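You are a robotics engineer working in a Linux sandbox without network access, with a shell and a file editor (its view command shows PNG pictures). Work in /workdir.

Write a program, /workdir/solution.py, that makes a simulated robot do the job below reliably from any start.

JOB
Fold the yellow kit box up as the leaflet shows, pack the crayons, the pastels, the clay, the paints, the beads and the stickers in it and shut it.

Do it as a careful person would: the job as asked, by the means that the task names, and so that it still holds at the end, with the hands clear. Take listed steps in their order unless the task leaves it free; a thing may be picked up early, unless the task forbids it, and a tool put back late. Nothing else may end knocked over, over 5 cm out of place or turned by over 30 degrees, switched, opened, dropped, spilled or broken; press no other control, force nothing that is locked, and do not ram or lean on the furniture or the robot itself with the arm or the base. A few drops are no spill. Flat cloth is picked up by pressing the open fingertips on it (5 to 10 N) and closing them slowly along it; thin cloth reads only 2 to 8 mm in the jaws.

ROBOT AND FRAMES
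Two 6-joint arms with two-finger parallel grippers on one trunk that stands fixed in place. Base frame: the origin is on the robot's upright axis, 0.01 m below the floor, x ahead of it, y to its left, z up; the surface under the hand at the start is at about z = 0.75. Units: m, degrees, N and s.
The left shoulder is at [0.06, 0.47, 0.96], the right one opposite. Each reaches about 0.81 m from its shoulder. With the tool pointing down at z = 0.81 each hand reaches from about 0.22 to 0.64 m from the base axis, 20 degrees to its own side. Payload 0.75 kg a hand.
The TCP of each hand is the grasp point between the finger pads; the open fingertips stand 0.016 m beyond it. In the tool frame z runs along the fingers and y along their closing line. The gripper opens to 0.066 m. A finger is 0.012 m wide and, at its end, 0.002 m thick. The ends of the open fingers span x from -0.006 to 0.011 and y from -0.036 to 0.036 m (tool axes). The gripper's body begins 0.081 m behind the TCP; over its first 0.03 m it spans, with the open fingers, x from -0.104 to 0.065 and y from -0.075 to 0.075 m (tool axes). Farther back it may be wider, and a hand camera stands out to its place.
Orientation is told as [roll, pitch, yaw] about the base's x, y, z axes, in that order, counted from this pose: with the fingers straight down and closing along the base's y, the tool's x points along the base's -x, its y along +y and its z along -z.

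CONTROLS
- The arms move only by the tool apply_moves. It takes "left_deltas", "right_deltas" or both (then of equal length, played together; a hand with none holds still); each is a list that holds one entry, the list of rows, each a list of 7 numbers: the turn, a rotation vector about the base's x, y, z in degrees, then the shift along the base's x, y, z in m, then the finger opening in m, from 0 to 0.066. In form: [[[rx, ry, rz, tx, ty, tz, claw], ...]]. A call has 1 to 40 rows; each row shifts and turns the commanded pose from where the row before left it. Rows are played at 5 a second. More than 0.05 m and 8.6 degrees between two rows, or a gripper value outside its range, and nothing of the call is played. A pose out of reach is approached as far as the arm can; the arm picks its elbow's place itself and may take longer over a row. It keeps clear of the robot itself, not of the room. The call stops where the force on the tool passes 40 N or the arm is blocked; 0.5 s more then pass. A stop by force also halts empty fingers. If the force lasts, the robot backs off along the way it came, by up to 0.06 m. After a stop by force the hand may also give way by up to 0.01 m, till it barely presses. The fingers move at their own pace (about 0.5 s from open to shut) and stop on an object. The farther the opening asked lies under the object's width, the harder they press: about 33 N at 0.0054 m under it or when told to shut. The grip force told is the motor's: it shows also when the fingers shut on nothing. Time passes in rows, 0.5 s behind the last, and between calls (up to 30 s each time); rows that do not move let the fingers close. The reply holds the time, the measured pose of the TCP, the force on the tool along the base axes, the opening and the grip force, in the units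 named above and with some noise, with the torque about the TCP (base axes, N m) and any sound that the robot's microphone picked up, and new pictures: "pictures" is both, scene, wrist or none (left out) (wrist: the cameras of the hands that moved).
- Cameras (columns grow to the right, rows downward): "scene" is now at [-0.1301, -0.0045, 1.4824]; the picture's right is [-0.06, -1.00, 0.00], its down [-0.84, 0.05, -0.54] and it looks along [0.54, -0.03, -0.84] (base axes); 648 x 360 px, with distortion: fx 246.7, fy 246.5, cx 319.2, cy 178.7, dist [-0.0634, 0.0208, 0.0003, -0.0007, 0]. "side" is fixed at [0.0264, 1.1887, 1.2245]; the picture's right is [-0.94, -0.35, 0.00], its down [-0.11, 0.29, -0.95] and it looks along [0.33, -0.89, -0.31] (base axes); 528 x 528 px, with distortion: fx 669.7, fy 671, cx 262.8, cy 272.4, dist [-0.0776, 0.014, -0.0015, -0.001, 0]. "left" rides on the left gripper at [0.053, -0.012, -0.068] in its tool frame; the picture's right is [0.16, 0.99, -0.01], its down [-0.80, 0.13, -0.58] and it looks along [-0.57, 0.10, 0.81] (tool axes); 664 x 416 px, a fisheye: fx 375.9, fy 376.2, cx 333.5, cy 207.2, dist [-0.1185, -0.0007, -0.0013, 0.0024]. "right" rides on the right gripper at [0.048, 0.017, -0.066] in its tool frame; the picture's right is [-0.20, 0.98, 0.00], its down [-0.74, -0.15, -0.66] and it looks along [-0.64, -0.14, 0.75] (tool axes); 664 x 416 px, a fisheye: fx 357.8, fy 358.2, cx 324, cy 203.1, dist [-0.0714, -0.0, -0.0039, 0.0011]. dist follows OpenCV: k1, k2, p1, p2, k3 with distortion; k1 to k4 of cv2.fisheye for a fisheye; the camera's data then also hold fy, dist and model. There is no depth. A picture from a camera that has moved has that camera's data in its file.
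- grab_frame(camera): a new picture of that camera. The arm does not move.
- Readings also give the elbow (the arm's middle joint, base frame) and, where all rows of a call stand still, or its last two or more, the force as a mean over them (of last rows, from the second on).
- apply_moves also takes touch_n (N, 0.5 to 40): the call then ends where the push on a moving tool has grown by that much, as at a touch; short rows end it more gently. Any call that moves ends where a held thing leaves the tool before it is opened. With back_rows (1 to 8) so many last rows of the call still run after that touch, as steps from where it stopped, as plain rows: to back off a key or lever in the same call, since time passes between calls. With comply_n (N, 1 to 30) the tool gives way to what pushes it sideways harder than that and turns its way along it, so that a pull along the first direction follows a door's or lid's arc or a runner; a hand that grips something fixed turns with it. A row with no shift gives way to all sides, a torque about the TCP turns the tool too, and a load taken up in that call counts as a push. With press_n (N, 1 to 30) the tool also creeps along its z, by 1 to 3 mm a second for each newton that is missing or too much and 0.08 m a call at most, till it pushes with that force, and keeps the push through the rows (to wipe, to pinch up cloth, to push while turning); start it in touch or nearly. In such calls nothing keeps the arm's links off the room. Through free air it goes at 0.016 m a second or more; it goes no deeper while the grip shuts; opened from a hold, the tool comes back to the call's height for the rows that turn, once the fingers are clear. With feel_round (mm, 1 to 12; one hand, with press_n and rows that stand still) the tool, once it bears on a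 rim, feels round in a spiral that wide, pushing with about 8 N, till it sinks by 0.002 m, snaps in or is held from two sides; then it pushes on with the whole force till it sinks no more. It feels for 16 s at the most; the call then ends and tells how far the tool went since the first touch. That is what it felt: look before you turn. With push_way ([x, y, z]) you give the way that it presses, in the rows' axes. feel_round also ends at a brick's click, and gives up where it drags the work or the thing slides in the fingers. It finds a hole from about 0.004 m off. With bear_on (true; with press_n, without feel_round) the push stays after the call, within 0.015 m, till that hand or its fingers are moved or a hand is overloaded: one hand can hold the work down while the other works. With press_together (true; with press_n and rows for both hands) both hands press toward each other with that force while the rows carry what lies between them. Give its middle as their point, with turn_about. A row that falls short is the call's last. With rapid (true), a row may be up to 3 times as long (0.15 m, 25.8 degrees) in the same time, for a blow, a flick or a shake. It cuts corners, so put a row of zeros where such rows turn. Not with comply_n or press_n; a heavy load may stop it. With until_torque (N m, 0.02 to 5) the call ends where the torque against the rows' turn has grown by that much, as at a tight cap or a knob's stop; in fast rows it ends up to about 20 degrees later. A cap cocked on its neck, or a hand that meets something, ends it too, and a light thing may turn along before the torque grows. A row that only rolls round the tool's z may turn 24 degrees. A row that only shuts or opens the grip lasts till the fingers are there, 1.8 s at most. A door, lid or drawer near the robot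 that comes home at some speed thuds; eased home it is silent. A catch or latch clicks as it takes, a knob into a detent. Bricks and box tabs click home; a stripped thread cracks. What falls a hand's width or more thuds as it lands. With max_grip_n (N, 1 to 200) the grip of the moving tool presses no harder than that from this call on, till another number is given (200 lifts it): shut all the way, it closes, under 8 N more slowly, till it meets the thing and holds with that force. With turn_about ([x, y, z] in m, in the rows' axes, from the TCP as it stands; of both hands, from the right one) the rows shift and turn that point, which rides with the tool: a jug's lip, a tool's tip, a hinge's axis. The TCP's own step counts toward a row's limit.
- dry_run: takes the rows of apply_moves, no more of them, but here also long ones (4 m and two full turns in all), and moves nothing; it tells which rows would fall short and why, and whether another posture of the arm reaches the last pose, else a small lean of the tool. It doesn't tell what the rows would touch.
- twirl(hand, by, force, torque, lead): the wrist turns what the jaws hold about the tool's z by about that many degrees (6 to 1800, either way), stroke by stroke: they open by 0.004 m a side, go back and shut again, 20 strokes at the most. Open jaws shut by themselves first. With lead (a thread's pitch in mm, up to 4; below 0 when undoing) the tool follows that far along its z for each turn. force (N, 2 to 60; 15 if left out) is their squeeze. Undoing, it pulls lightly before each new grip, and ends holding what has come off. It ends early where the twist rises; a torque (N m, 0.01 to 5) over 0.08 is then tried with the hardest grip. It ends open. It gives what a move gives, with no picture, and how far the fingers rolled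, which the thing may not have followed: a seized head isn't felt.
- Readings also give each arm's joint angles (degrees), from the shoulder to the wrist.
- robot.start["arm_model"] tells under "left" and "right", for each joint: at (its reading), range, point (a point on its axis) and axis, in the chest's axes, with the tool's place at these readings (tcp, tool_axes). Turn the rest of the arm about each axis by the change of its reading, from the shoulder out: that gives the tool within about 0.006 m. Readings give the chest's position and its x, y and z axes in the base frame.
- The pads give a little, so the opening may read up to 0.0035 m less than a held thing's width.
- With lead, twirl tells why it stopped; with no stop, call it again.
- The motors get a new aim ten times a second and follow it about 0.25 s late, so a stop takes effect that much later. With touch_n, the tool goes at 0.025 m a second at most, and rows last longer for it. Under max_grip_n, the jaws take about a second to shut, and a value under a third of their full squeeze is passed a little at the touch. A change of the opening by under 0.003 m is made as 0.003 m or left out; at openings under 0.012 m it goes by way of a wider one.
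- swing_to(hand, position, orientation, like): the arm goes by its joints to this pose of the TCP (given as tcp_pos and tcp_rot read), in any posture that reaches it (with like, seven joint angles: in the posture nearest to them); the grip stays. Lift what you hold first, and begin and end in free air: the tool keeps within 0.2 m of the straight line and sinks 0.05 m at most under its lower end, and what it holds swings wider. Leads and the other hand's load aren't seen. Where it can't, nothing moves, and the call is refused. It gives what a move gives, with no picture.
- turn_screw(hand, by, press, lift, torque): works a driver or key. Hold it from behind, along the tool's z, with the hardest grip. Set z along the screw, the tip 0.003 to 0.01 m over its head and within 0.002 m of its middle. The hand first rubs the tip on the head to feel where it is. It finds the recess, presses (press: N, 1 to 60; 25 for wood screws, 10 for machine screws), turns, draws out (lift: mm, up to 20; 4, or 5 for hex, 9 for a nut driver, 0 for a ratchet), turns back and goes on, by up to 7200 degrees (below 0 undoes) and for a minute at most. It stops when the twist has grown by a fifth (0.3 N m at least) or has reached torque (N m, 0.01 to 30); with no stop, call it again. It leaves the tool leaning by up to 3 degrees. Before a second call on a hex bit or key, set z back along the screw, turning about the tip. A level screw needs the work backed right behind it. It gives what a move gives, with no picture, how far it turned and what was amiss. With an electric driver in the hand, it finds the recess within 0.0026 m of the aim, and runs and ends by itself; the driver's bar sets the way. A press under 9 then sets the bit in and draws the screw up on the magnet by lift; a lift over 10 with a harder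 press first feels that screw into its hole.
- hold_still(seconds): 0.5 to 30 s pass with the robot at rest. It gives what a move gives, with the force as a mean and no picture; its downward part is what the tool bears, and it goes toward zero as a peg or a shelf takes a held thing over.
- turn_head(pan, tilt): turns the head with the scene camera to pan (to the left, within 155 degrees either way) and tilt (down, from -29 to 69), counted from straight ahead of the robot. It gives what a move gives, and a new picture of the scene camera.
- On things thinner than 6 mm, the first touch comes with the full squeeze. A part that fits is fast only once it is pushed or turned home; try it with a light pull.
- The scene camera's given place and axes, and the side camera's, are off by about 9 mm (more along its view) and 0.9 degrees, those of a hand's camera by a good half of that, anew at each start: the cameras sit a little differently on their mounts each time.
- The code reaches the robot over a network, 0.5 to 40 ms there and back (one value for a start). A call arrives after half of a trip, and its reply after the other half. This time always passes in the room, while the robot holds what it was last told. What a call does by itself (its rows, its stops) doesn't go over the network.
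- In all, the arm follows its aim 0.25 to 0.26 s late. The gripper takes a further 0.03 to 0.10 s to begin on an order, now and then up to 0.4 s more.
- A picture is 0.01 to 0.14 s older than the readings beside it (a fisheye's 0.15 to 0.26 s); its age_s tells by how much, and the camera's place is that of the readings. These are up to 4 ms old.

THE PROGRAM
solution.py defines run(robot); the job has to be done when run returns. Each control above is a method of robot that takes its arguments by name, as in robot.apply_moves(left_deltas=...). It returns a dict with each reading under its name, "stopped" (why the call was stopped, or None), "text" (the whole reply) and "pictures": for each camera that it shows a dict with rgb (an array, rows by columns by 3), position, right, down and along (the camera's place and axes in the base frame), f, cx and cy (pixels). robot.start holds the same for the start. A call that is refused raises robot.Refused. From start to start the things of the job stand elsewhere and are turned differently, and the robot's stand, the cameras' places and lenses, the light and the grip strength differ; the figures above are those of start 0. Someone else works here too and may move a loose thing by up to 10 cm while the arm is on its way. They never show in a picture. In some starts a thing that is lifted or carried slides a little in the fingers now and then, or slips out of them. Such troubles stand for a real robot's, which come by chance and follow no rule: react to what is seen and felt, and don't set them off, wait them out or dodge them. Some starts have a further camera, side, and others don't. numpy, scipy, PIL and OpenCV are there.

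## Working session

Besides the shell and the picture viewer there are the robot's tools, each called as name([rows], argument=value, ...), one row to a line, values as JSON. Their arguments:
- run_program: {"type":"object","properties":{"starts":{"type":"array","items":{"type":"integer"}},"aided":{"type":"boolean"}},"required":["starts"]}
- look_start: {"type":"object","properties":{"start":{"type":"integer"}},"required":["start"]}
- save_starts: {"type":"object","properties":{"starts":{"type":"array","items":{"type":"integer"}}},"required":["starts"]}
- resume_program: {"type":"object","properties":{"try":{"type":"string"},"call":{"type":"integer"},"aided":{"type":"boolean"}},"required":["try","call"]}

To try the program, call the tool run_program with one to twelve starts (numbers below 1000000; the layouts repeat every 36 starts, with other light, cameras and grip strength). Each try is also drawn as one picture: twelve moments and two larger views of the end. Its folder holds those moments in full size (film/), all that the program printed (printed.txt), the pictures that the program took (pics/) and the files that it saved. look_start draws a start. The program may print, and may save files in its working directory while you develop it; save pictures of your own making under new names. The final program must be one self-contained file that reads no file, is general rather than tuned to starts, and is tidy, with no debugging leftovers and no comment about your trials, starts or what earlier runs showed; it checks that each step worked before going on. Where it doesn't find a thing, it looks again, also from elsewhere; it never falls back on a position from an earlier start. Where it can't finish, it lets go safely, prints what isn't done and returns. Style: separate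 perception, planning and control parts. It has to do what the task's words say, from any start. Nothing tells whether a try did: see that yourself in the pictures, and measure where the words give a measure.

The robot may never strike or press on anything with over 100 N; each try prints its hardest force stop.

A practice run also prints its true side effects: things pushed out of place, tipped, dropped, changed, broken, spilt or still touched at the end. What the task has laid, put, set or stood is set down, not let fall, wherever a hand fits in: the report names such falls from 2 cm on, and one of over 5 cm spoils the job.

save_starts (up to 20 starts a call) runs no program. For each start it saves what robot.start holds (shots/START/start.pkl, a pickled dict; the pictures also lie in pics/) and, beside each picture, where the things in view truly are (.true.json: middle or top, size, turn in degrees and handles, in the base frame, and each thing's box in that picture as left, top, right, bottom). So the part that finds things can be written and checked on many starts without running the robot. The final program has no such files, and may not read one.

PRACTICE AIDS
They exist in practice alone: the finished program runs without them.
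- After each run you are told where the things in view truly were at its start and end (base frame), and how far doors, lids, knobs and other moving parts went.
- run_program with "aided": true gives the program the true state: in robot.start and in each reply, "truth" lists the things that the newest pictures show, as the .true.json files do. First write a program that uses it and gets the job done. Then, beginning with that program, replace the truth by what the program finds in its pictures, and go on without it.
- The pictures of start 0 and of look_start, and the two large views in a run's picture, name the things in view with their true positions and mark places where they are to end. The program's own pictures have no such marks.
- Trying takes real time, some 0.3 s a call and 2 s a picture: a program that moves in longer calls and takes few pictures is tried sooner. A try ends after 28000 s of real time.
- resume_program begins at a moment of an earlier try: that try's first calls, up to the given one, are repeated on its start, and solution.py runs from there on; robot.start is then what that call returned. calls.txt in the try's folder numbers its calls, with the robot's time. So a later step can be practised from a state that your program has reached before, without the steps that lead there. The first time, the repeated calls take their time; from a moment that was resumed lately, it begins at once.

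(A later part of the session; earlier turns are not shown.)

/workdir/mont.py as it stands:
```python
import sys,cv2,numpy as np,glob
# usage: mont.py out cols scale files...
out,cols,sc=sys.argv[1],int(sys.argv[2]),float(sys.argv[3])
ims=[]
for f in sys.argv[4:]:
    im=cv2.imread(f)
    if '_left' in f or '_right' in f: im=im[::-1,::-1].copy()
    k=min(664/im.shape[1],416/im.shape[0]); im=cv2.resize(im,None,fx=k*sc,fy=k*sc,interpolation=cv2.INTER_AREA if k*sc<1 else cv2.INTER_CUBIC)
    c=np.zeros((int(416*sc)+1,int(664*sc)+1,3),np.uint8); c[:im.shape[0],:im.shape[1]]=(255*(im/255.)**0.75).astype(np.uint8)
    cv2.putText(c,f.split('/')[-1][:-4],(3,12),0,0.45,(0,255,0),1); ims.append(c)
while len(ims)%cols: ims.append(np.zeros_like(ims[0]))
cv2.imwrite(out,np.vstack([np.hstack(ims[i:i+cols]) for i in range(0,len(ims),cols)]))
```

```bash
cd /workdir && cat src/10_geometry.py src/20_arm.py src/30_box.py
```

```text
"""Folds the yellow kit box, packs the six packs into it and shuts it."""
from collections import namedtuple

import cv2
import numpy as np
from scipy.spatial.transform import Rotation

# ======================================================================================
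# Geometry
# ======================================================================================
DEG = np.pi / 180
MM = 0.001
X, Y, Z = np.eye(3)
HANDS = ("left", "right")


class Failure(Exception):
    """A step that cannot be done or did not work."""


def unit(v):
    v = np.asarray(v, float)
    return v / (np.linalg.norm(v, axis=-1, keepdims=True) + 1e-12)


def wrap(angle):
    return (angle + np.pi) % (2 * np.pi) - np.pi


def rotation(vector):
    return cv2.Rodrigues(np.asarray(vector, float))[0]


def rotation_vector(matrix):
    return Rotation.from_matrix(matrix).as_rotvec()


def pose(position=(0, 0, 0), axes=np.eye(3)):
    result = np.eye(4)
    result[:3, :3], result[:3, 3] = axes, position
    return result


def small_pose(twist):
    """Pose from a rotation vector followed by a shift."""
    return pose(twist[3:], rotation(twist[:3]))


def inverse(frame):
    return pose(-frame[:3, :3].T @ frame[:3, 3], frame[:3, :3].T)


def transform(frame, points):
    return np.asarray(points, float) @ frame[:3, :3].T + frame[:3, 3]


def turn_about(point, axis, angle):
    axes = rotation(np.asarray(axis) * angle)
    return pose(point - axes @ point, axes)


def blend(start, end, share):
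    turn = rotation_vector(end[:3, :3] @ start[:3, :3].T)
    return pose(start[:3, 3] + share * (end[:3, 3] - start[:3, 3]), rotation(share * turn) @ start[:3, :3])


def separation(start, end):
    """Distance and angle between two poses."""
    return (np.linalg.norm(end[:3, 3] - start[:3, 3]),
            np.linalg.norm(rotation_vector(end[:3, :3] @ start[:3, :3].T)))


# ======================================================================================
# Model of the arms
# ======================================================================================
OPEN = 0.066
TOOL_DOWN = np.diag([-1.0, 1.0, -1.0])
TIP = pose((0.0027, 0, 0.016))  # middle of the fingertips in the tool frame
UPPER_ARM = np.array([0.05955, 0, 0.3])
FOREARM = 0.3
WRIST_TO_TCP = 0.1997
JOINT_RANGE = DEG * np.array([[-175, -104, 2, -175, -105, -175], [175, 70, 178, 175, 126, 175]])
JOINT_STIFFNESS = np.array([43.0, 265, 227, 78, 37, 10.4])  # N m / rad
SAG_PER_LOAD = DEG * np.array([0, 2.57, 1.70, 3.59, 3.22, 0])
FRICTION = DEG * np.array([0.06, -0.06, 0.11, 0.15, 0.17, 0.18])
FRICTION_PER_LOAD = DEG * np.array([0, 2.01, 0.79, 1.72, 1.07, 0])
START_LEAD = DEG * np.array([0, 0.22, 0.05, 0, 0, 0])


class Kinematics:
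    """The nominal chain of one arm, as its readings have it."""

    def __init__(self, hand):
        self.hand = hand
        self.mirror = -1 if hand == "left" else 1
        self.shoulder = np.array([0.06, -0.47 * self.mirror, 0.96])

    def chain(self, q):
        """The TCP's pose, and a point and the direction of each joint's axis."""
        frames = [rotation(Z * q[0])]
        for axis, angle in zip((Y, Y, Z, Y, Z), q[1:]):
            frames.append(frames[-1] @ rotation(axis * angle))
        elbow = self.shoulder + frames[1] @ UPPER_ARM
        wrist = elbow + frames[2][:, 2] * FOREARM
        points = np.array([self.shoulder, self.shoulder, elbow, wrist, wrist, wrist])
        axes = np.array([frame[:, column] for frame, column in zip(frames, (2, 1, 1, 2, 1, 2))])
        return pose(wrist + frames[5][:, 2] * WRIST_TO_TCP, frames[5]), points, axes

    def forward(self, q):
        return self.chain(q)[0]

    def solve(self, tcp, near=None):
        """Joint angles for a TCP pose, or None when it is out of reach."""
        wrist = tcp[:3, 3] - tcp[:3, 2] * WRIST_TO_TCP - self.shoulder
        upper, kink = np.linalg.norm(UPPER_ARM), np.arctan2(UPPER_ARM[0], UPPER_ARM[2])
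        cosine = (wrist @ wrist - upper ** 2 - FOREARM ** 2) / (2 * upper * FOREARM)
        if abs(cosine) > 1:
            return None
        bend = np.arccos(cosine)
        waist = np.arctan2(wrist[1], wrist[0])
        lift = (np.arctan2(np.hypot(*wrist[:2]), wrist[2]) - kink
                - np.arctan2(FOREARM * np.sin(bend), upper + FOREARM * cosine))
        rest = (rotation(Z * waist) @ rotation(Y * (lift + bend + kink))).T @ tcp[:3, :3]
        q = np.array([waist, lift, bend + kink, np.arctan2(rest[1, 2], rest[0, 2]),
                      np.arccos(np.clip(rest[2, 2], -1, 1)), np.arctan2(rest[2, 1], -rest[2, 0])])
        if near is None:
            return q
        flipped = q * [1, 1, 1, 1, -1, 1] + [0, 0, 0, np.pi, 0, np.pi]
        return min((near + wrap(option - near) for option in (q, flipped)), key=lambda o: np.abs(o - near).sum())

    def read_tcp(self, reply):
        axes = Rotation.from_euler("xyz", reply[self.hand + "_tcp_rot"], degrees=True).as_matrix()
        return pose(reply[self.hand + "_tcp_pos"], axes @ TOOL_DOWN)

    def read_joints(self, reply):
        """The joint readings, sharpened by the finer reading of the TCP."""
        signs = [self.mirror, 1, 1, self.mirror, 1, self.mirror]
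        coarse = DEG * np.array(reply[self.hand + "_joint angles"])[[0, 1, 3, 4, 5, 6]] * signs
        fine = self.solve(self.read_tcp(reply), coarse)
        return coarse if fine is None else fine

    def gravity_load(self, q):
        """The arm's own weight on each joint, as a lever in metres."""
        tcp, points, axes = self.chain(q)
        hand = 0.0784 * tcp[:3, 2] - 0.0026 * tcp[:3, 0]
        forearm = hand + points[3] - points[2]
        upper = points[2] - points[1]
        whole = forearm + 0.783 * upper - 0.111 * np.cross(axes[1], upper)
        levers = np.array([whole, whole, forearm, hand, hand, hand])
        return axes[:, 1] * levers[:, 0] - axes[:, 0] * levers[:, 1]

    def deflection(self, q, force):
        """How far the joints' aims must lead for the fingertips to push with a force."""
        tcp, points, axes = self.chain(q)
        return np.cross(axes, (tcp @ TIP)[:3, 3] - points) @ force / JOINT_STIFFNESS


def finger_section(height, width):
    """Corners of the finger on the tool's +y side at a height above its tip."""
    near, far = 0.00764 + 0.204 * height, -0.00218 - 0.356 * height
    inner, outer = width / 2 + 0.0974 * height, width / 2 + 0.00174 + 0.427 * min(height, 0.058)
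    return np.array([[x, y, 0.016 - height] for x, y in ((near, outer), (near, inner), (far, inner), (far, outer))])


# ======================================================================================
# Model of the box: origin under the middle of its floor, x to its right side, y to its back
# ======================================================================================
CARD = 0.003
HALF_WIDTH, HALF_DEPTH, WALL = 0.0965, 0.0915, 0.05
EAR_CREASE = 0.0883
Panel = namedtuple("Panel", "parent pivot axis outline creases")


def make_panels():
    """The blank's panels as they lie flat. `creases` numbers the outline's edges that are not cut."""
    def symmetric(half):
        return half + [(-x, y) for x, y in half[::-1]]

    panels = {
        "floor": Panel(None, (0, 0), X, symmetric([(0.0965, -0.0915), (0.0965, 0.0915)]), (0, 1, 2, 3)),
        "front wall": Panel("floor", (0, -0.0915), -X, symmetric([(0.097, -0.1415), (0.097, -0.0915)]), (1, 3)),
        "wall top": Panel("front wall", (0, -0.1415), -X, symmetric([(0.094, -0.1485), (0.094, -0.1415)]), (1, 3)),
        "inner wall": Panel("wall top", (0, -0.1485), -X, symmetric(
            [(0.036, -0.195), (0.038, -0.1975), (0.068, -0.1975), (0.07, -0.195), (0.0905, -0.195),
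             (0.0935, -0.1485)]), (5,)),
        "back wall": Panel("floor", (0, 0.0915), X, symmetric([(0.097, 0.0915), (0.097, 0.1417)]), (1, 3)),
        "lid": Panel("back wall", (0, 0.1417), X, symmetric([(0.094, 0.1417), (0.094, 0.3148)]), (0, 1, 2, 3)),
        "lid flap": Panel("lid", (0, 0.3148), X, symmetric([(0.09, 0.3148), (0.0785, 0.357)]), (3,)),
    }
    sided = {
        "side": Panel("floor", (0.0965, 0), -Y, [(0.0965, -0.0883), (0.1465, -0.0883), (0.1465, 0.0883),
                                                 (0.0965, 0.0883)], (0, 2, 3)),
        "front ear": Panel("side", (0.122, -0.0883), -X, [(0.1, -0.0883), (0.1, -0.1465), (0.135, -0.1465),
                                                          (0.1447, -0.127), (0.1447, -0.0883)], (4,)),
        "back ear": Panel("side", (0.122, 0.0883), X, [(0.145, 0.0883), (0.145, 0.125), (0.135, 0.1445),
                                                       (0.1, 0.1445), (0.1, 0.0883)], (4,)),
        "lid wing": Panel("lid", (0.092, 0.228), -Y, [(0.094, 0.147), (0.108, 0.153), (0.122, 0.168),
                                                      (0.1365, 0.193), (0.1367, 0.291), (0.094, 0.3088)], (5,)),
    }
    for side, sign in (("right", 1), ("left", -1)):
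        for name, panel in sided.items():
            panels[f"{side} {name}"] = Panel(
                f"{side} side" if panel.parent == "side" else panel.parent, (sign * panel.pivot[0], panel.pivot[1]),
                panel.axis * [1, sign, 1], [(sign * x, y) for x, y in panel.outline], panel.creases)
    return {name: panel._replace(pivot=np.array([*panel.pivot, CARD / 2]),
                                 outline=np.array([[x, y, CARD / 2] for x, y in panel.outline]))
            for name, panel in panels.items()}


PANELS = make_panels()
NAMES = list(PANELS)
HINGES = NAMES[1:]


def panel_frames(angles):
    """For each panel, the pose that carries it from the flat blank to its folded place."""
    frames = {"floor": np.eye(4)}
    for name in HINGES:
        panel = PANELS[name]
        frames[name] = frames[panel.parent] @ turn_about(panel.pivot, panel.axis, angles.get(name, 0.0))
    return frames


def sample_edges(step=0.004):
    """Points along the cut edges: place, outward direction and the panel's number."""
    points, outwards, owners = [], [], []
    for number, panel in enumerate(PANELS.values()):
        for edge, (start, end) in enumerate(zip(panel.outline, np.roll(panel.outline, -1, 0))):
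            length = np.linalg.norm(end - start)
            if edge in panel.creases or length < 0.008:
                continue
            outward = np.cross(unit(end - start), Z)
            outward *= np.sign(outward @ (start - panel.outline.mean(0)))
            for along in np.linspace(0.003, length - 0.003, max(1, int(length / step))):
                points.append(start + unit(end - start) * along)
                outwards.append(outward)
                owners.append(number)
    return np.array(points), np.array(outwards), np.array(owners)


EDGE_POINTS, EDGE_OUTWARDS, EDGE_OWNERS = sample_edges()
```

```bash
cd /workdir && cat src/60_control.py src/devwrap.py src/e4.py build.py last.sh
```

```text
# ======================================================================================
# Control
# ======================================================================================
FAST, MEDIUM, SLOW = 0.035, 0.012, 0.005  # metres a row
Waypoint = namedtuple("Waypoint", "tip width pace force", defaults=(None, MEDIUM, np.zeros(3)))
Row = namedtuple("Row", "q width force")


class Servo:
    """Leads one soft arm's command by its sag and its friction, so that the joints arrive where they should."""

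    def __init__(self, kinematics, reply):
        self.kinematics = kinematics
        self.read(reply)
        self.target = Row(self.q, OPEN, np.zeros(3))
        self.lean, self.bias = np.zeros(6), np.zeros(6)
        self.command = kinematics.forward(self.aim(self.q) + START_LEAD)

    def read(self, reply):
        self.q = self.kinematics.read_joints(reply)
        self.width = reply[self.kinematics.hand + "_width"]

    def aim(self, q):
        load = self.kinematics.gravity_load(q)
        return q - SAG_PER_LOAD * load + self.lean * (FRICTION + FRICTION_PER_LOAD * np.abs(load)) + self.bias

    def loaded(self, row):
        return row.q + self.kinematics.deflection(row.q, row.force)

    def advance(self, row):
        """The robot's row of seven numbers that leads on to this target."""
        self.lean = np.clip(self.lean + (self.loaded(row) - self.loaded(self.target)) / (0.04 * DEG), -1, 1)
        self.bias *= np.exp(-np.abs(row.q - self.target.q)[:5].max() / (40 * DEG))
        command = self.kinematics.forward(self.aim(self.loaded(row)))
        turn = rotation_vector(command[:3, :3] @ self.command[:3, :3].T) / DEG
        deltas = np.r_[turn, command[:3, 3] - self.command[:3, 3], row.width]
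        self.target, self.command = row, command
        return deltas

    def push(self):
        """The force with which the fingertips push, from how far the joints lag behind their aims."""
        compliance = np.stack([self.kinematics.deflection(self.q, axis) for axis in (X, Y, Z)], 1)
        return np.linalg.lstsq(compliance, self.loaded(self.target) - self.q, rcond=None)[0]

    def correct(self):
        """Learns from where the joints came to rest in free air."""
        error = self.target.q - self.q
        off = np.abs(error) > DEG * np.array([0.08, 0.08, 0.12, 0.2, 0.2, 0.5])
        self.bias += np.clip(error, -DEG, DEG) * off * np.where(error * self.lean > 0, 0.8, 0.3)
        self.lean = np.sign(error) * off

    def recover(self):
        """After a stop the robot has put its command back to where the arm stands."""
        self.target = Row(self.q, self.target.width, np.zeros(3))
        self.lean, self.bias = np.zeros(6), np.zeros(6)
        self.command = self.kinematics.forward(self.aim(self.q))


class Arms:
    """Moves the fingertips of both hands along true paths and takes pictures."""

    def __init__(self, robot, world):
        self.robot, self.world = robot, world
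        self.servos = {hand: Servo(world.kinematics[hand], robot.start) for hand in HANDS}

    def tip(self, hand):
        return self.world.tip(hand, self.servos[hand].q)

    def target(self, hand):
        return self.world.tip(hand, self.servos[hand].target.q)

    def miss(self, hand):
        return self.tip(hand)[:3, 3] - self.target(hand)[:3, 3]

    def views(self, reply):
        joints = {hand: servo.q for hand, servo in self.servos.items()}
        widths = {hand: servo.width for hand, servo in self.servos.items()}
        return [View(camera, picture, joints, widths) for camera, picture in reply["pictures"].items()
                if camera != "side"]

    def look(self, *cameras):
        return [view for camera in cameras for view in self.views(self.robot.grab_frame(camera=camera))]

    def play(self, rows, rest=0, **options):
        """Plays equally long lists of rows, one for each hand that moves."""
        deltas = np.array([[self.servos[hand].advance(row) for row in part + part[-1:] * rest]
                           for hand, part in rows.items()])
        size = np.maximum(np.linalg.norm(deltas[..., :3], axis=2) / 8.5, np.linalg.norm(deltas[..., 3:6], axis=2) / 0.049)
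        pieces = np.maximum(np.ceil(size.max(0)), 1).astype(int)
        deltas[..., :6] /= pieces[None, :, None]
        deltas = np.round(np.repeat(deltas, pieces, 1), 9)
        for first in range(0, deltas.shape[1], 40):
            lists = {hand + "_deltas": [part[first:first + 40].tolist()] for hand, part in zip(rows, deltas)}
            reply = self.robot.apply_moves(**lists, **options)
            for servo in self.servos.values():
                servo.read(reply)
            if reply["stopped"]:
                for hand in rows:
                    self.servos[hand].recover()
                raise Failure(reply["stopped"])

    def move(self, paths, rest=0, **options):
        """Follows straight lines through waypoints; the hands reach their n-th waypoints together."""
        rows = {hand: [self.servos[hand].target] for hand in paths}
        for leg in zip(*paths.values()):
            starts = [self.world.tip(hand, rows[hand][-1].q) for hand in paths]
            count = 1
            for start, goal in zip(starts, leg):
                distance, angle = separation(start, goal.tip)
                count = max(count, int(np.ceil(max(distance / goal.pace, angle / min(7 * DEG, 8 * goal.pace)) - 0.2)))
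            for hand, start, goal in zip(paths, starts, leg):
                before = rows[hand][-1]
                for share in np.arange(1, count + 1) / count:
                    q = self.world.joints_for(hand, blend(start, goal.tip, share), rows[hand][-1].q)
                    if q is None or np.any(q < JOINT_RANGE[0]) or np.any(q > JOINT_RANGE[1]):
                        raise Failure(f"the {hand} hand cannot reach its way")
                    rows[hand].append(Row(q, before.width if goal.width is None else goal.width,
                                          before.force + share * (goal.force - before.force)))
        self.play({hand: part[1:] for hand, part in rows.items()}, rest, **options)

    def swing(self, goals, rest=0):
        """Moves by the joints; `goals` holds joint angles and an opening for each hand that moves."""
        starts = {hand: self.servos[hand].target.q for hand in goals}
        count = 2
        for hand, (q, _) in goals.items():
            tips = [self.world.tip(hand, between) for between in np.linspace(starts[hand], q, 9)]
            distance, angle = 8 * np.max([separation(a, b) for a, b in zip(tips, tips[1:])], 0)
            count = max(count, int(np.ceil(max(distance / 0.042, angle / (8 * DEG)))))
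        self.play({hand: [Row(between, width, np.zeros(3)) for between in np.linspace(starts[hand], q, count + 1)[1:]]
                   for hand, (q, width) in goals.items()}, rest)

    def settle(self, *hands, within=1.5 * MM):
        """Works off what is left of the hands' errors in free air."""
        for _ in range(4):
            off = [hand for hand in hands if np.linalg.norm(self.miss(hand)) > within]
            if not off:
                return
            for hand in off:
                self.servos[hand].correct()
            self.play({hand: [self.servos[hand].target] for hand in off}, rest=1)


import pickle, time, base64, traceback
np.set_printoptions(precision=1, suppress=True, linewidth=200)
class Recorder:
    """dev only: logs every call and checkpoints"""
    def __init__(s, robot, n0=0):
        s.r = robot; s.start = robot.start; s.Refused = robot.Refused; s.n = n0; s.log = []; s.marks = {}; s.ctx = None; s.truth = robot.start.get('truth'); s.lines = []
        s.rec('start', {}, robot.start)
    def rec(s, name, kw, res):
        e = {k: v for k, v in res.items() if k not in ('pictures', 'text')}
        e['pictures'] = {c: {k: v for k, v in p.items() if k != 'rgb'} for c, p in res.get('pictures', {}).items()}
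        e['extra'] = [l for l in res['text'].split('\n') if not l.startswith(('left', 'right', 'chest', 'head', 'time', 'taken'))]
        e.update(n=s.n, call=name, kw=kw)
        if e['extra']: s.say('   !', e['extra'])
        if s.ctx:
            a = s.ctx; e['state'] = a.world.state.copy(); e['mounts'] = dict(a.world.mounts)
            e['servo'] = {h: dict(q=v.q, w=v.width, target=tuple(v.target), lean=v.lean.copy(), bias=v.bias.copy(), command=v.command) for h, v in a.servos.items()}
        if res.get('truth'): s.truth = res['truth']
        if 'time_s' in res: s.last = res
        s.log.append(e)
    def say(s, *a): s.lines.append(f'[{s.n}] ' + ' '.join(map(str, a)))
    def __getattr__(s, name):
        def f(**kw):
            res = getattr(s.r, name)(**kw); s.n += 1; s.rec(name, kw, res); return res
        return f
    def mark(s, name, extra=None):
        a = s.ctx
        s.marks[name] = pickle.loads(pickle.dumps(dict(n=s.n, extra=extra, world=(a.world.state, a.world.covariance, a.world.mounts),
            servo={h: dict(q=v.q, width=v.width, target=tuple(v.target), lean=v.lean, bias=v.bias, command=v.command) for h, v in a.servos.items()})))
        s.say('== mark', name, 't', s.last['time_s'] if 'last' in s.__dict__ else '')
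    def save(s):
        pickle.dump(dict(log=s.log, marks=s.marks), open('log.pkl', 'wb')); open('say.txt', 'w').write('\n'.join(s.lines) + '\n')
def restore(robot, M):
    rec = Recorder(robot, M.get('n', 0)); w = World({h: Kinematics(h) for h in HANDS})
    if 'world' in M: w.state, w.covariance, w.mounts = M['world']
    if 'servo' in M:
        a = Arms.__new__(Arms); a.robot, a.world, a.servos = rec, w, {}
        for h, d in M['servo'].items():
            v = Servo.__new__(Servo); v.__dict__.update(d, kinematics=w.kinematics[h], target=Row(*d['target'])); a.servos[h] = v
    else: a = Arms(rec, w)
    rec.ctx = a
    global R; R = rec
    return a
def tell(tag, *hands):
    a = R.ctx; B = inverse(a.world.box)
    for h in hands:
        R.say(tag, h[0], 'at', transform(B, a.tip(h)[:3, 3]) / MM, 'miss', B[:3, :3] @ a.miss(h) / MM, 'push', B[:3, :3] @ a.servos[h].push(), 'F', np.round(B[:3, :3] @ R.last[h + '_wrist_force']).astype(int), 'w %.0f' % (a.servos[h].width / MM))
def short(n): return ''.join(x[0] for x in n.replace('yellow kit box ', '').split())
def snap(tag, *cams):
    for c in cams: R.grab_frame(camera=c)
    if R.truth:
        b = [t for t in R.truth if t['name'] == 'yellow kit box']
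        R.say(tag, 'TRUE', *[(t['centre'], t['yaw'], t['tilt']) for t in b], ' '.join('%s=%.0f' % (short(t['name']), t['now']) for t in R.truth if 'now' in t))
def run(robot):
    a = restore(robot, pickle.loads(base64.b64decode(SAVED)))
    try: experiment(a, a.world)
    except Exception: R.say(traceback.format_exc()[-900:])
    finally: R.save()
def tool(w, p, pointing, closing, off=0):
    z = unit(pointing); y = unit(np.array(closing) - z * (z @ closing))
    return w.box @ pose(np.array(p) * MM - y * off, np.stack([np.cross(y, z), y, z], 1))
def lean(d, a): return -Z * np.cos(a * DEG) - unit(d) * np.sin(a * DEG)
def experiment(a, w):
    Rb = w.box[:3, :3]
    H = lambda z: tool(w, (-50, 40, z), lean((-.5, 1, 0), 30), (1, 0.5, 0))
    L = lambda x, z, t=6: tool(w, (x, -60, z), lean(X, t), X, 0.033)
    a.swing({'left': (w.joints_for('left', L(160, 60)), OPEN), 'right': (w.joints_for('right', H(60)), OPEN)})
    a.move({'left': [Waypoint(L(152, 8))], 'right': [Waypoint(H(13))]})
    a.move({'right': [Waypoint(H(5), pace=SLOW), Waypoint(H(5), force=-22 * Z)]}, rest=1); tell('down', 'right')
    for t, f, pace in ((6, 5, .003), (6, 9, .003), (45, 5, .003), (15, 9, .006)):
        R.say('trial', t, f)
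        a.move({'left': [Waypoint(L(154, 12, t)), Waypoint(L(151, 0, t), pace=SLOW), Waypoint(L(146.5, 0, t), pace=SLOW, force=Rb @ [-2, 0, -1]), Waypoint(L(146.5, 0, t), force=Rb @ [-f, 0, -1])]}, rest=1); tell('push', 'left')
        for th in (6, 15, 30):
            r = np.array([np.cos(th * DEG), 0, np.sin(th * DEG)])
            a.move({'left': [Waypoint(L(96.5 + 50 * r[0], 50 * r[2], t), pace=pace, force=-f * Rb @ r)]}); tell('arc', 'left')
        snap('arc', 'left')
        if [x['now'] for x in R.truth if x['name'].endswith('right side')][0] > 15: break
        a.move({'left': [Waypoint(L(160, 30, t))]})
    R.mark('up')
    a.move({'left': [Waypoint(L(160, 40, t))]}); snap('off', 'left', 'side')
import sys,glob,pickle,base64
# build.py exp.py [calN | run mark]
src=''.join(open(f).read() for f in sorted(glob.glob('src/[0-9]*.py')))
if len(sys.argv)>1:
    M={}
    if len(sys.argv)==3: M=dict(world=pickle.load(open(sys.argv[2]+'.pkl','rb')))
    if len(sys.argv)==4:
        f=glob.glob(f'runs/{sys.argv[2]}*/log.pkl')[0]; M=dict(pickle.load(open(f,'rb'))['marks'][sys.argv[3]],name=sys.argv[3]); print('resume',f.split('/')[1],'call',M['n'])
    src+='\n\nSAVED=%r\n'%base64.b64encode(pickle.dumps(M)).decode()+open('src/devwrap.py').read()+open('src/'+sys.argv[1]).read()
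compile(src,'s','exec'); open('solution.py','w').write(src.rstrip()+'\n')
# last.sh [cols scale]: say.txt + montage of the newest run
d=$(ls -d runs/* | tail -1); echo $d; cat $d/say.txt; python3 mont.py v/m.png ${1:-3} ${2:-0.7} $(ls $d/pics/*.png | grep -v /000_ | tail -${3:-12})
```

```bash
cd /workdir && cat src/40_vision.py src/45_estimate.py lib.py t1.py mont.py plot.py
```

```text
# ======================================================================================
# Perception: pictures
# ======================================================================================
class View:
    """One picture with its lens and the state of the arms when it was taken."""

    def __init__(self, camera, picture, joints, widths):
        self.camera, self.lens, self.joints, self.widths = camera, picture, joints, widths
        self.rgb = cv2.GaussianBlur(np.asarray(picture["rgb"], np.float32), (0, 0), 0.8)
        self.brightness = self.rgb.mean(2)
        self.warmth = self.rgb[..., 0] - self.rgb[..., 2]
        self.yellowness = self.warmth / (3 * self.brightness + 30)
        left, _, right = np.linalg.svd(np.stack([picture[axis] for axis in ("right", "down", "along")], 1))
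        self.given_pose = pose(picture["position"], left @ right)

    def pixels(self, local):
        """Where points given in the camera's frame show in the picture."""
        k = self.lens["dist"]
        if self.lens["model"] == "fisheye":
            radius = np.hypot(local[..., 0], local[..., 1]) + 1e-12
            angle = np.minimum(np.arctan2(radius, local[..., 2]), 1.5)
            square = angle ** 2
            scale = angle * (1 + square * (k[0] + square * (k[1] + square * (k[2] + square * k[3])))) / radius
            x, y = local[..., 0] * scale, local[..., 1] * scale
        else:
            depth = np.maximum(local[..., 2], 1e-3)
            a, b = local[..., 0] / depth, local[..., 1] / depth
            square = np.minimum(a * a + b * b, 4)
            scale = 1 + square * (k[0] + square * (k[1] + square * k[4]))
            x = a * scale + 2 * k[2] * a * b + k[3] * (square + 2 * a * a)
            y = b * scale + k[2] * (square + 2 * b * b) + 2 * k[3] * a * b
        return np.stack([self.lens["f"] * x + self.lens["cx"], self.lens["fy"] * y + self.lens["cy"]], -1)

    def project(self, eye, points):
        return self.pixels((points - eye[:3, 3]) @ eye[:3, :3])

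    def edge_pixels(self, eye, points, tangents, outwards):
        """Pixels of points on an edge, and the edge's outward normals in the picture."""
        pixels = self.project(eye, points)
        along = self.project(eye, points + MM * tangents) - pixels
        normals = unit(along[..., ::-1] * [1, -1])
        facing = np.sum((self.project(eye, points + MM * outwards) - pixels) * normals, -1, keepdims=True)
        return pixels, normals * np.where(facing < 0, -1, 1)


def sample(image, pixels):
    grid = np.asarray(pixels, np.float32)
    if grid.ndim == 2:
        return sample(image, grid[:, None])[:, 0]
    if not grid.size:
        return np.zeros(grid.shape[:2] + image.shape[2:], image.dtype)
    return cv2.remap(image, grid, None, cv2.INTER_LINEAR, borderValue=0)


class Profiles:
    """Short lines across an expected edge, sampled every half pixel."""

    def __init__(self, pixels, normals, reach):
        steps = np.arange(-reach - 3, reach + 3.1, 0.5)
        self.offsets = steps[6:-6]
        self.grid = pixels[:, None] + normals[:, None] * steps[None, :, None]

    def flanks(self, image):
        values = sample(image, self.grid)
        return values[:, :-12], values[:, 12:]

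    def slope(self, image):
        values = sample(image, self.grid)
        return values[:, 8:-4] - values[:, 4:-8]

    def peak(self, strength, allowed):
        """Which lines have an allowed peak, and its offset in pixels."""
        rows = np.arange(len(strength))
        best = np.clip(np.argmax(strength * allowed, 1), 1, strength.shape[1] - 2)
        before, top, after = (strength[rows, best + shift] for shift in (-1, 0, 1))
        found = allowed[rows, best] & (top >= before) & (top >= after) & (top > 0)
        return found, self.offsets[best] + 0.25 * (before - after) / np.minimum(before - 2 * top + after, -1e-6)


def finger_edges(width):
    """The fingers' outline as the hand's own camera sees it: points, tangents, outward directions."""
    sections = np.array([finger_section(height, width) for height in np.arange(0.002, 0.04, 0.0015)])
    end = np.linspace([-0.001, width / 2, 0.016], [0.005, width / 2, 0.016], 12)
    points, tangents, outwards = [end], [np.tile(X, (12, 1))], [np.tile(Z, (12, 1))]
    for corner in (0, 2):
        points.append(sections[:, corner])
        tangents.append(unit(np.gradient(sections[:, corner], axis=0)))
        outwards.append(unit(sections[:, corner] - sections.mean(1)))
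    return [np.concatenate(part + [half * [1, -1, 1] for half in part]) for part in (points, tangents, outwards)]


def fit_mount(view, mount):
    """Corrects a hand camera's pose in the tool frame by the outline of the open fingers."""
    edges = finger_edges(view.widths[view.camera])
    value = view.rgb.max(2)
    _, normals = view.edge_pixels(mount, *edges)
    shifts = MM * np.mgrid[-12:13, -12:13, -24:25:3].reshape(3, -1).T
    pixels = view.pixels(transform(inverse(mount), edges[0][::3]) - shifts[:, None])
    soft = cv2.GaussianBlur(np.log(value + 20), (0, 0), 2)
    contrast = sample(soft, pixels + 4 * normals[::3]) - sample(soft, pixels - 4 * normals[::3])
    twist = np.r_[0, 0, 0, shifts[np.argmax(contrast.sum(1))]]
    prior = np.diag(np.repeat([0.3 * DEG, 10 * MM], 3) ** -2.0)
    for reach in (10, 6, 4, 3, 3):
        pixels, normals = view.edge_pixels(mount @ small_pose(twist), *edges)
        profiles = Profiles(pixels, normals, reach)
        inside, outside = profiles.flanks(value)
        found, offsets = profiles.peak(profiles.slope(value), (inside < 0.6 * outside) & (inside < 90))
        slopes = np.stack([np.sum((view.project(mount @ small_pose(twist + step), edges[0]) - pixels) * normals, 1)
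                           for step in 1e-6 * np.eye(6)], 1) / 1e-6
        weighted = slopes.T * found / np.hypot(1, 4 * offsets / reach)
        twist += np.linalg.solve(weighted @ slopes + prior, weighted @ (offsets * found) - prior @ twist)
    return mount @ small_pose(twist)


# ======================================================================================
# Perception: where the arms, the cameras and the box truly are
# ======================================================================================
TABLE_GUESS = 0.745


class World:
    """Joint estimate, with covariance, of the arms' errors, the cameras' errors and the box's state."""

    SPREADS = {
        **{f"{hand} joints": DEG * np.array([1, 1, 1, 2.5, 2.5, 2.5]) for hand in HANDS},
        **{f"{hand} base": np.repeat([0.4 * DEG, 3 * MM], 3) for hand in HANDS},
        **{f"{hand} camera": np.repeat([0.2 * DEG, 0.2 * MM], 3) for hand in HANDS},
        "scene camera": np.array([0.7 * DEG] * 3 + [6 * MM, 6 * MM, 14 * MM]),
        "box": np.array([0.02 * DEG, 0.02 * DEG, 3 * DEG, 20 * MM, 20 * MM, 12 * MM]),
        "hinges": np.full(len(HINGES), 0.01 * DEG),
    }
    VIEW_SPREAD = np.repeat([0.12 * DEG, 0.5 * MM], 3)

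    def __init__(self, kinematics):
        self.kinematics, self.mounts, self.slots = kinematics, {}, {}
        size = 0
        for name, spread in self.SPREADS.items():
            self.slots[name] = np.arange(size, size + len(spread))
            size += len(spread)
        self.state = np.zeros(size)
        self.covariance = np.diag(np.concatenate(list(self.SPREADS.values())) ** 2)

    def part(self, name):
        return self.state[self.slots[name]]

    @property
    def box(self):
        roll, pitch, yaw, *position = self.part("box")
        return pose(position, rotation(Z * yaw) @ rotation([roll, pitch, 0]))

    @property
    def angles(self):
        return dict(zip(HINGES, self.part("hinges")))

    def base(self, hand):
        shoulder = pose(self.kinematics[hand].shoulder)
        return shoulder @ small_pose(self.part(hand + " base")) @ inverse(shoulder)

    def tip(self, hand, q):
        """True pose of the fingertips at the given joint readings."""
        return self.base(hand) @ self.kinematics[hand].forward(q + self.part(hand + " joints")) @ TIP

    def joints_for(self, hand, tip, near=None):
        """The joint readings at which the fingertips truly have this pose, or None."""
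        q = self.kinematics[hand].solve(inverse(self.base(hand)) @ tip @ inverse(TIP), near)
        return None if q is None else q - self.part(hand + " joints")

    def eye(self, view):
        if view.camera not in HANDS:
            return view.given_pose @ small_pose(self.part("scene camera"))
        return (self.tip(view.camera, view.joints[view.camera]) @ small_pose(self.part(view.camera + " camera"))
                @ inverse(TIP) @ self.mounts[view.camera])

    def panel_poses(self):
        return self.box @ np.array(list(panel_frames(self.angles).values()))

    def twists(self, measure, slots):
        """How the poses that `measure` returns move with each state variable, as 4x4 rates."""
        back = np.linalg.inv(measure())
        rates = []
        for slot in slots:
            self.state[slot] += 1e-6
            rates.append((measure() @ back - np.eye(4)) / 1e-6)
            self.state[slot] -= 1e-6
        return np.array(rates)

    def camera_slots(self, view):
        kinds = ("joints", "base", "camera") if view.camera in HANDS else ("camera",)
        return np.concatenate([self.slots[f"{view.camera} {kind}"] for kind in kinds])

    def refine(self, views, match, reaches, guesses=None):
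        """Fits the state to the box's edges in the views; returns the number of edge points that agree."""
        size = len(self.state)
        start, slack = self.state.copy(), np.zeros((len(views), 6))
        prior = np.diag(np.r_[np.zeros(size), np.tile(self.VIEW_SPREAD, len(views)) ** -2.0])
        prior[:size, :size] = np.linalg.inv(self.covariance)
        box_slots = np.r_[self.slots["box"], self.slots["hinges"]]
        for round_number, reach in enumerate(reaches):
            information = prior.copy()
            pull = prior @ np.r_[start - self.state, -slack.ravel()]
            poses, box_rates, agreeing = self.panel_poses(), self.twists(self.panel_poses, box_slots), []
            for number, view in enumerate(views):
                eye = self.eye(view) @ small_pose(slack[number])
                guessed = guesses is not None and round_number < len(reaches) // 2
                points, owners, seen, normals = match(view, self.box @ guesses[number] if guessed else eye, poses, reach)
                pixels = view.project(eye, points)
                errors = np.sum((seen - pixels) * normals, 1)
                gradient = np.stack([np.sum((view.project(eye, points + 1e-5 * axis) - pixels) * normals, 1)
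                                     for axis in (X, Y, Z)], 1) / 1e-5
                full = np.c_[points, np.ones(len(points))]
                slopes = np.zeros((len(points), len(pull)))
                slopes[:, box_slots] = np.einsum("ni,knij,nj->nk", gradient, box_rates[:, owners, :3], full)
                slots = self.camera_slots(view)
                eye_rates = self.twists(lambda: self.eye(view), slots)
                slopes[:, slots] = -np.einsum("ni,kij,nj->nk", gradient, eye_rates[:, :3], full)
                slopes[:, size + 6 * number:size + 6 * number + 6] = -np.c_[
                    np.cross(points - eye[:3, 3], gradient) @ eye[:3, :3], gradient @ eye[:3, :3]]
                scale = 50 if guessed else reach / 3
                weighted = slopes.T / (1 + (errors / scale) ** 2)
                information += weighted @ slopes
                pull += weighted @ errors
                agreeing.append(int(np.sum(np.abs(errors) < 1.2)))
            step = np.linalg.solve(information, pull)
            self.state += step[:size]
            slack += step[size:].reshape(-1, 6)
        self.covariance = np.linalg.inv(information)[:size, :size]
        self.slack = slack
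        return agreeing


def match_outline(view, eye, poses, reach):
    """Finds the cut edges where the card shows against the table."""
    frames = poses[EDGE_OWNERS]
    points = np.einsum("nij,nj->ni", frames[:, :3, :3], EDGE_POINTS) + frames[:, :3, 3]
    outwards = np.einsum("nij,nj->ni", frames[:, :3, :3], EDGE_OUTWARDS)
    faces, sight = frames[:, :3, 2], eye[:3, 3] - points
    towards = np.sign(np.sum(faces * sight, 1)) * np.where(np.sum(outwards * sight, 1) > 0, -0.2, 0.5)
    points = points + faces * CARD * towards[:, None]
    pixels, normals = view.edge_pixels(eye, points, np.cross(faces, outwards), outwards)
    profiles = Profiles(pixels, normals, reach)
    card, table = profiles.flanks(view.yellowness)
    inside, outside = profiles.flanks(view.brightness)
    allowed = ((card > 0.14) & (table < 0.06) & (inside > 45) & (outside > 40)
               & (outside > 0.45 * inside) & (inside > 0.55 * outside))
    found, offsets = profiles.peak(-profiles.slope(view.warmth), allowed)
    found &= ~SLIT
    return points[found], EDGE_OWNERS[found], (pixels + normals * offsets[:, None])[found], normals[found]


SLIT = (np.abs(np.abs(EDGE_POINTS[:, 0]) - 0.0985) < 0.002) & (np.abs(EDGE_POINTS[:, 1]) < 0.146)


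def card_evidence(view, blur):
    """+1 where the picture shows card, -1 where it shows something else that is lit, else 0."""
    evidence = np.where(view.brightness > 45, np.where(view.yellowness > 0.14, 1, -1), 0)
    return cv2.GaussianBlur(evidence.astype(np.float32), (0, 0), blur)


def outline_probes():
    """Points just inside and just outside the flat blank, and the evidence expected at them."""
    points, outwards = EDGE_POINTS[~SLIT][::4], EDGE_OUTWARDS[~SLIT][::4]
    return np.r_[points - 0.01 * outwards, points + 0.01 * outwards], np.repeat([1.0, -1.0], len(points))


def search_blank(view, eye):
    """Rough place of the flat blank on the table: (score, x, y, yaw)."""
    cell = 0.005
    grid = np.mgrid[-0.2:1.1:cell, -0.8:0.8:cell].transpose(1, 2, 0)
    plan = sample(card_evidence(view, 1), view.project(eye, np.dstack([grid, np.full(grid.shape[:2], TABLE_GUESS)])))
    probes, expected = outline_probes()
    best = (-np.inf,)
    for yaw in np.arange(0, 360, 2) * DEG:
        kernel = np.zeros((161, 161), np.float32)
        cells = np.round((probes @ rotation(Z * yaw).T)[:, :2] / cell).astype(int) + 80
        np.add.at(kernel, tuple(cells.T), expected / len(expected))
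        scores = cv2.filter2D(plan, -1, kernel, borderType=cv2.BORDER_CONSTANT)
        best = max(best, (scores.max(), *grid[np.unravel_index(np.argmax(scores), scores.shape)], yaw))
    return best


def align_to_blank(view, eye):
    """A camera's pose in the frame of the flat blank, from a guess that may be degrees off."""
    probes, expected = outline_probes()
    turns = DEG * np.mgrid[-12:13, -12:13, -8:9:2].reshape(3, -1).T
    pixels = view.pixels(transform(inverse(eye), probes) @ Rotation.from_rotvec(turns).as_matrix())
    eye = eye @ pose(axes=rotation(turns[np.argmax(sample(card_evidence(view, 3), pixels) @ expected)]))
    flat = np.tile(np.eye(4), (len(PANELS), 1, 1))
    damping = np.diag(np.repeat([1 * DEG, 5 * MM], 3) ** -2.0)
    for reach in (16, 16, 12, 12, 8, 8, 5, 3):
        points, _, seen, normals = match_outline(view, eye, flat, reach)
        pixels = view.project(eye, points)
        errors = np.sum((seen - pixels) * normals, 1)
        slopes = np.stack([np.sum((view.project(eye @ small_pose(step), points) - pixels) * normals, 1)
                           for step in 1e-6 * np.eye(6)], 1) / 1e-6
        weighted = slopes.T / (1 + (2 * errors / reach) ** 2)
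        eye = eye @ small_pose(np.linalg.solve(weighted @ slopes + damping, weighted @ errors))
    return eye


import os; os.environ['OMP_NUM_THREADS']=os.environ['OPENBLAS_NUM_THREADS']='1'
import glob,pickle,json,sys,time
for f in sorted(glob.glob('/workdir/src/[0-9]*.py')): exec(compile(open(f).read(),f,'exec'))
np.set_printoptions(precision=2,suppress=True,linewidth=200)
from dev import truth,true_box,shot
from plot import plot,grid
KIN={h:Kinematics(h) for h in HANDS}
def views_of(e,cams=('left','right','scene')):
    return [View(c,p,{h:KIN[h].read_joints(e) for h in HANDS},{h:e[h+'_width'] for h in HANDS}) for c,p in e.get('pictures',{}).items() if c in cams]
from lib import *
for r,i in [('004_start0',0),('004_start1',1)]:
    L=pickle.load(open(f'runs/{r}/log.pkl','rb'));t0=time.time()
    w=World(KIN);V=views_of(L[0])
    for v in V:
        if v.camera in HANDS: w.mounts[v.camera]=fit_mount(v,inverse(KIN[v.camera].read_tcp(L[0]))@v.given_pose)
        else: s=search_blank(v,v.given_pose);w.state[w.slots['box']]=[0,0,s[3],s[1],s[2],TABLE_GUESS];print(np.array(s))
    for e in L[1:]: V+=views_of(e)
    g=[align_to_blank(v,inverse(w.box)@w.eye(v)) for v in V];print(time.time()-t0)
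    print(w.refine(V,match_outline,(4,4,4,8,5,3,3),g),time.time()-t0)
    for k in w.slots: 
        if k!='hinges': print(k,w.part(k)/(DEG if 'joints' in k else np.repeat([DEG,MM],3)))
    print((w.slack/np.repeat([DEG,MM],3)).std(0),true_box(truth(i))[:3,3]*1e3)
    E=[]
    for v,s in zip(V,w.slack):
        if v.camera in HANDS: t=np.linalg.inv(w.mounts[v.camera])@TIP[:,3];E.append((inverse(w.box)@w.eye(v)@(small_pose(s)-np.eye(4))@t)[:3]*1e3)
    print(np.std(E,0),np.abs(E).max(0))
    pickle.dump((w.state,w.covariance,w.mounts),open(f'cal{i}.pkl','wb'))
import sys,cv2,numpy as np,glob
# usage: mont.py out cols scale files...
out,cols,sc=sys.argv[1],int(sys.argv[2]),float(sys.argv[3])
ims=[]
for f in sys.argv[4:]:
    im=cv2.imread(f)
    if '_left' in f or '_right' in f: im=im[::-1,::-1].copy()
    k=min(664/im.shape[1],416/im.shape[0]); im=cv2.resize(im,None,fx=k*sc,fy=k*sc,interpolation=cv2.INTER_AREA if k*sc<1 else cv2.INTER_CUBIC)
    c=np.zeros((int(416*sc)+1,int(664*sc)+1,3),np.uint8); c[:im.shape[0],:im.shape[1]]=(255*(im/255.)**0.75).astype(np.uint8)
    cv2.putText(c,f.split('/')[-1][:-4],(3,12),0,0.45,(0,255,0),1); ims.append(c)
while len(ims)%cols: ims.append(np.zeros_like(ims[0]))
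cv2.imwrite(out,np.vstack([np.hstack(ims[i:i+cols]) for i in range(0,len(ims),cols)]))
import cv2,numpy as np
COL=[(0,0,220),(0,150,0),(220,0,0),(0,160,200),(200,0,200),(160,160,0),(0,0,0)]
def plot(Y,title='',w=700,h=220,X=None,dots=False):
    Y=np.array(Y,float); Y=Y.reshape(len(Y),-1); X=np.arange(len(Y)) if X is None else np.array(X,float)
    im=np.full((h,w,3),255,np.uint8); lo,hi=np.nanmin(Y),np.nanmax(Y); hi+=1e-9
    px=40+(X-X.min())/(np.ptp(X)+1e-9)*(w-50); f=lambda y:h-15-(y-lo)/(hi-lo)*(h-30)
    st=10**np.floor(np.log10((hi-lo)/2)); st*=1 if (hi-lo)/st<10 else 2
    for g in np.arange(np.ceil(lo/st)*st,hi,st):
        cv2.line(im,(40,int(f(g))),(w,int(f(g))),(120,)*3 if abs(g)<1e-9 else (220,)*3); cv2.putText(im,'%g'%round(g,6),(0,int(f(g))+4),0,.35,(0,0,0))
    for k in range(Y.shape[1]):
        ok=np.isfinite(Y[:,k]); P=np.stack([px[ok],f(Y[ok,k])],1).astype(np.int32)
        if not dots: cv2.polylines(im,[P],False,COL[k%7],1,cv2.LINE_AA)
        for p in P: cv2.circle(im,tuple(map(int,p)),2,COL[k%7],-1)
    cv2.putText(im,title+' x:%.3g..%.3g'%(X.min(),X.max()),(60,12),0,.45,(0,0,0)); return im
def grid(ims,c,out='/workdir/v/m.png'):
    ims=list(ims)
    while len(ims)%c: ims.append(ims[0]*0)
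    cv2.imwrite(out,np.vstack([np.hstack(ims[i:i+c]) for i in range(0,len(ims),c)]))
```

View /workdir/start0/pics/000_scene.png

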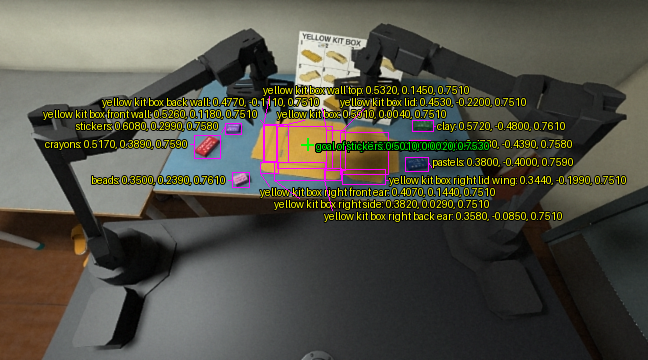

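View /workdir/start0/pics/000_side.png

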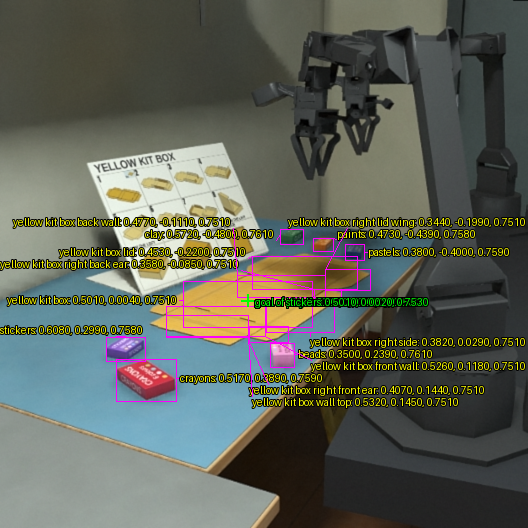

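```bash
cd /workdir && cat dev.py && cat shots/0/pics/000_scene.true.json 2>/dev/null | head -c 2500; ls shots/0 shots/0/* runs runs/007*; 
```

```text
import pickle,json,glob,cv2,numpy as np
from scipy.spatial.transform import Rotation as Rot
np.set_printoptions(precision=4,suppress=True,linewidth=200)
def proj_cam(pic,Q):
    k=pic['dist']
    if pic['model']=='fisheye':
        r=np.hypot(Q[...,0],Q[...,1])+1e-12; t=np.arctan2(r,Q[...,2]); t2=t*t
        s=t*(1+t2*(k[0]+t2*(k[1]+t2*(k[2]+t2*k[3]))))/r; x,y=Q[...,0]*s,Q[...,1]*s
    else:
        a,b=Q[...,0]/Q[...,2],Q[...,1]/Q[...,2]; r2=a*a+b*b; s=1+r2*(k[0]+r2*(k[1]+r2*k[4]))
        x=a*s+2*k[2]*a*b+k[3]*(r2+2*a*a); y=b*s+k[2]*(r2+2*b*b)+2*k[3]*a*b
    return np.stack([pic['f']*x+pic['cx'],pic['fy']*y+pic['cy']],-1)
def campose(pic):
    T=np.eye(4); u,_,v=np.linalg.svd(np.stack([pic['right'],pic['down'],pic['along']],1)); T[:3,:3]=u@v; T[:3,3]=pic['position']; return T
def proj(pic,P,T=None):
    T=campose(pic) if T is None else T
    return proj_cam(pic,(P-T[:3,3])@T[:3,:3])
def truth(i):
    T={}
    for f in glob.glob(f'/workdir/shots/{i%36}/pics/*.true.json'):
        for t in json.load(open(f))['things']: T[t['name']]=t
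    return T
LOC={'right front ear':(.1215,-.1173),'right side':(.1215,0),'right lid wing':(.1115,.2316),'right back ear':(.1214,.1165),'lid':(0,.2283),'back wall':(0,.1166),'front wall':(0,-.1166),'wall top':(0,-.145),'inner wall':(0,-.173),'left front ear':(-.1215,-.1173),'left side':(-.1215,0),'left back ear':(-.1214,.1165),'left lid wing':(-.1115,.2316),'lid flap':(0,.3354)}
def true_box(T):
    if isinstance(T,list): T={t['name']:t for t in T}
    A=[(0,0)];B=[T['yellow kit box']['centre'][:2]]
    for n,l in LOC.items():
        t=T.get('yellow kit box '+n)
        if t: A.append(l);B.append(t['centre'][:2])
    A=np.array(A);B=np.array(B);a=A-A.mean(0);b=B-B.mean(0)
    y=np.arctan2((a[:,0]*b[:,1]-a[:,1]*b[:,0]).sum(),(a*b).sum())
    M=np.eye(4);M[:3,:3]=Rot.from_rotvec([0,0,y]).as_matrix();M[:2,3]=B.mean(0)-M[:2,:2]@A.mean(0)
    zs=[t['foot_top_z'][0] for t in T.values() if 'foot_top_z' in t][:1]+[T['yellow kit box']['centre'][2]-.0015]+[t['centre'][2]-t['size'][2]/2 for t in T.values() if 'foot_top_z' in t]
    M[2,3]=np.mean(zs)
    return M
def shot(i): return pickle.load(open(f'/workdir/shots/{i}/start.pkl','rb'))
def rect(pic,B,T=None,res=0.0005,z=0.003,xr=(-.17,.17),yr=(-.22,.38)):
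    Y,X=np.meshgrid(np.arange(*yr,res),np.arange(*xr,res))
    P=np.stack([X,Y,0*X+z],-1)@B[:3,:3].T+B[:3,3]
    uv=proj(pic,P,T).astype(np.float32)
    return cv2.remap(pic['rgb'],uv[...,0],uv[...,1],cv2.INTER_CUBIC)
exec(open('/workdir/src/base0.py').read()); exec(open('/workdir/src/kin0.py').read())
def load(r): return pickle.load(open(glob.glob(f'/workdir/runs/{r}*/log.pkl')[0],'rb'))
{"time_s": 0.0, "things": [{"name": "yellow kit box", "centre": [0.501, 0.004, 0.751], "size": [0.193, 0.183, 0.003], "yaw": 168.0, "tilt": 0, "foot_top_z": [0.75, 0.753], "box": [277, 126, 332, 168]}, {"name": "crayons", "centre": [0.517, 0.389, 0.759], "size": [0.087, 0.051, 0.019], "yaw": -29.0, "tilt": 0, "foot_top_z": [0.75, 0.769], "box": [194, 135, 220, 158]}, {"name": "yellow kit box inside", "top": [0.501, 0.002, 0.753], "size": [0.166, 0.146], "yaw": 168.0}, {"name": "pastels", "centre": [0.38, -0.4, 0.759], "size": [0.071, 0.04, 0.018], "yaw": -83.0, "tilt": 0, "foot_top_z": [0.75, 0.768], "box": [405, 157, 428, 171]}, {"name": "clay", "centre": [0.572, -0.48, 0.761], "size": [0.072, 0.037, 0.021], "yaw": 84.0, "tilt": 0, "foot_top_z": [0.75, 0.771], "box": [412, 120, 433, 131]}, {"name": "paints", "centre": [0.473, -0.439, 0.758], "size": [0.067, 0.035, 0.017], "yaw": 89.0, "tilt": 0, "foot_top_z": [0.75, 0.767], "box": [409, 140, 430, 150]}, {"name": "beads", "centre": [0.35, 0.239, 0.761], "size": [0.045, 0.034, 0.022], "yaw": 116.0, "tilt": 0, "foot_top_z": [0.75, 0.772], "box": [232, 172, 249, 187]}, {"name": "stickers", "centre": [0.608, 0.299, 0.758], "size": [0.053, 0.041, 0.017], "yaw": -93.0, "tilt": 0, "foot_top_z": [0.75, 0.767], "box": [225, 123, 241, 134]}, {"name": "yellow kit box right front ear", "centre": [0.407, 0.144, 0.751], "handles": [[0.416, 0.165, 0.751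]], "moves": "turns", "axis": [0.98, -0.21, 0.0], "pivot": [0.4, 0.115, 0.751], "now": -0.0, "shut_open": [90.0, 0.0], "box": [260, 162, 278, 173]}, {"name": "yellow kit box right side", "centre": [0.382, 0.029, 0.751], "moves": "turns", "axis": [0.21, 0.98, 0.0], "pivot": [0.407, 0.024, 0.751], "now": 0.0, "shut_open": [90.0, 0.0], "box": [274, 162, 325, 180]}, {"name": "yellow kit box right lid wing", "centre": [0.344, -0.199, 0.751], "handles": [[0.327, -0.208, 0.751]], "moves": "turns", "axis": [0.21, 0.98, 0.0], "pivot": [0.363, -0.2, 0.751], "now": 0.0, "shut_open": [90.0, 0.0], "box": [342, 169, 385, 184]}, {"name": "yellow kit box right back ear", "centre": [0.358, -0.085, 0.751], "handles": [[0.358, -0.107, 0.751]], "moves": "turns", "axis": [-0.98, 0.21, 0.0], "pivot": [0.363, -0.057, 0.751], "now": 0.0, "shut_open": [90.0, 0.0], "box": [324, 168, 341, 180]}, {"name": "yellow kit box lid", "centre": [0.453, -0.22, 0.751], "moves": "turns", "axis": [-0.98, 0.21, 0.0], "pivot": [0.472, -0.135, 0.751], "now": 0.0, "shut_open": [90.0, 0.0], "box": [340, 132, 388, 174shots/0/start.pkl

runs:
003_start0
004_start0
004_start1
005_start0
006_start0
007_start0
008_start0

runs/007_start0:
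calls.txt
film
film.png
log.pkl
pics
printed.txt
say.txt
solution.py

shots/0:
pics
start.pkl

shots/0/pics:
000_left.json
000_left.png
000_left.true.json
000_right.json
000_right.png
000_right.true.json
000_scene.json
000_scene.png
000_scene.true.json
000_side.json
000_side.png
000_side.true.json
```

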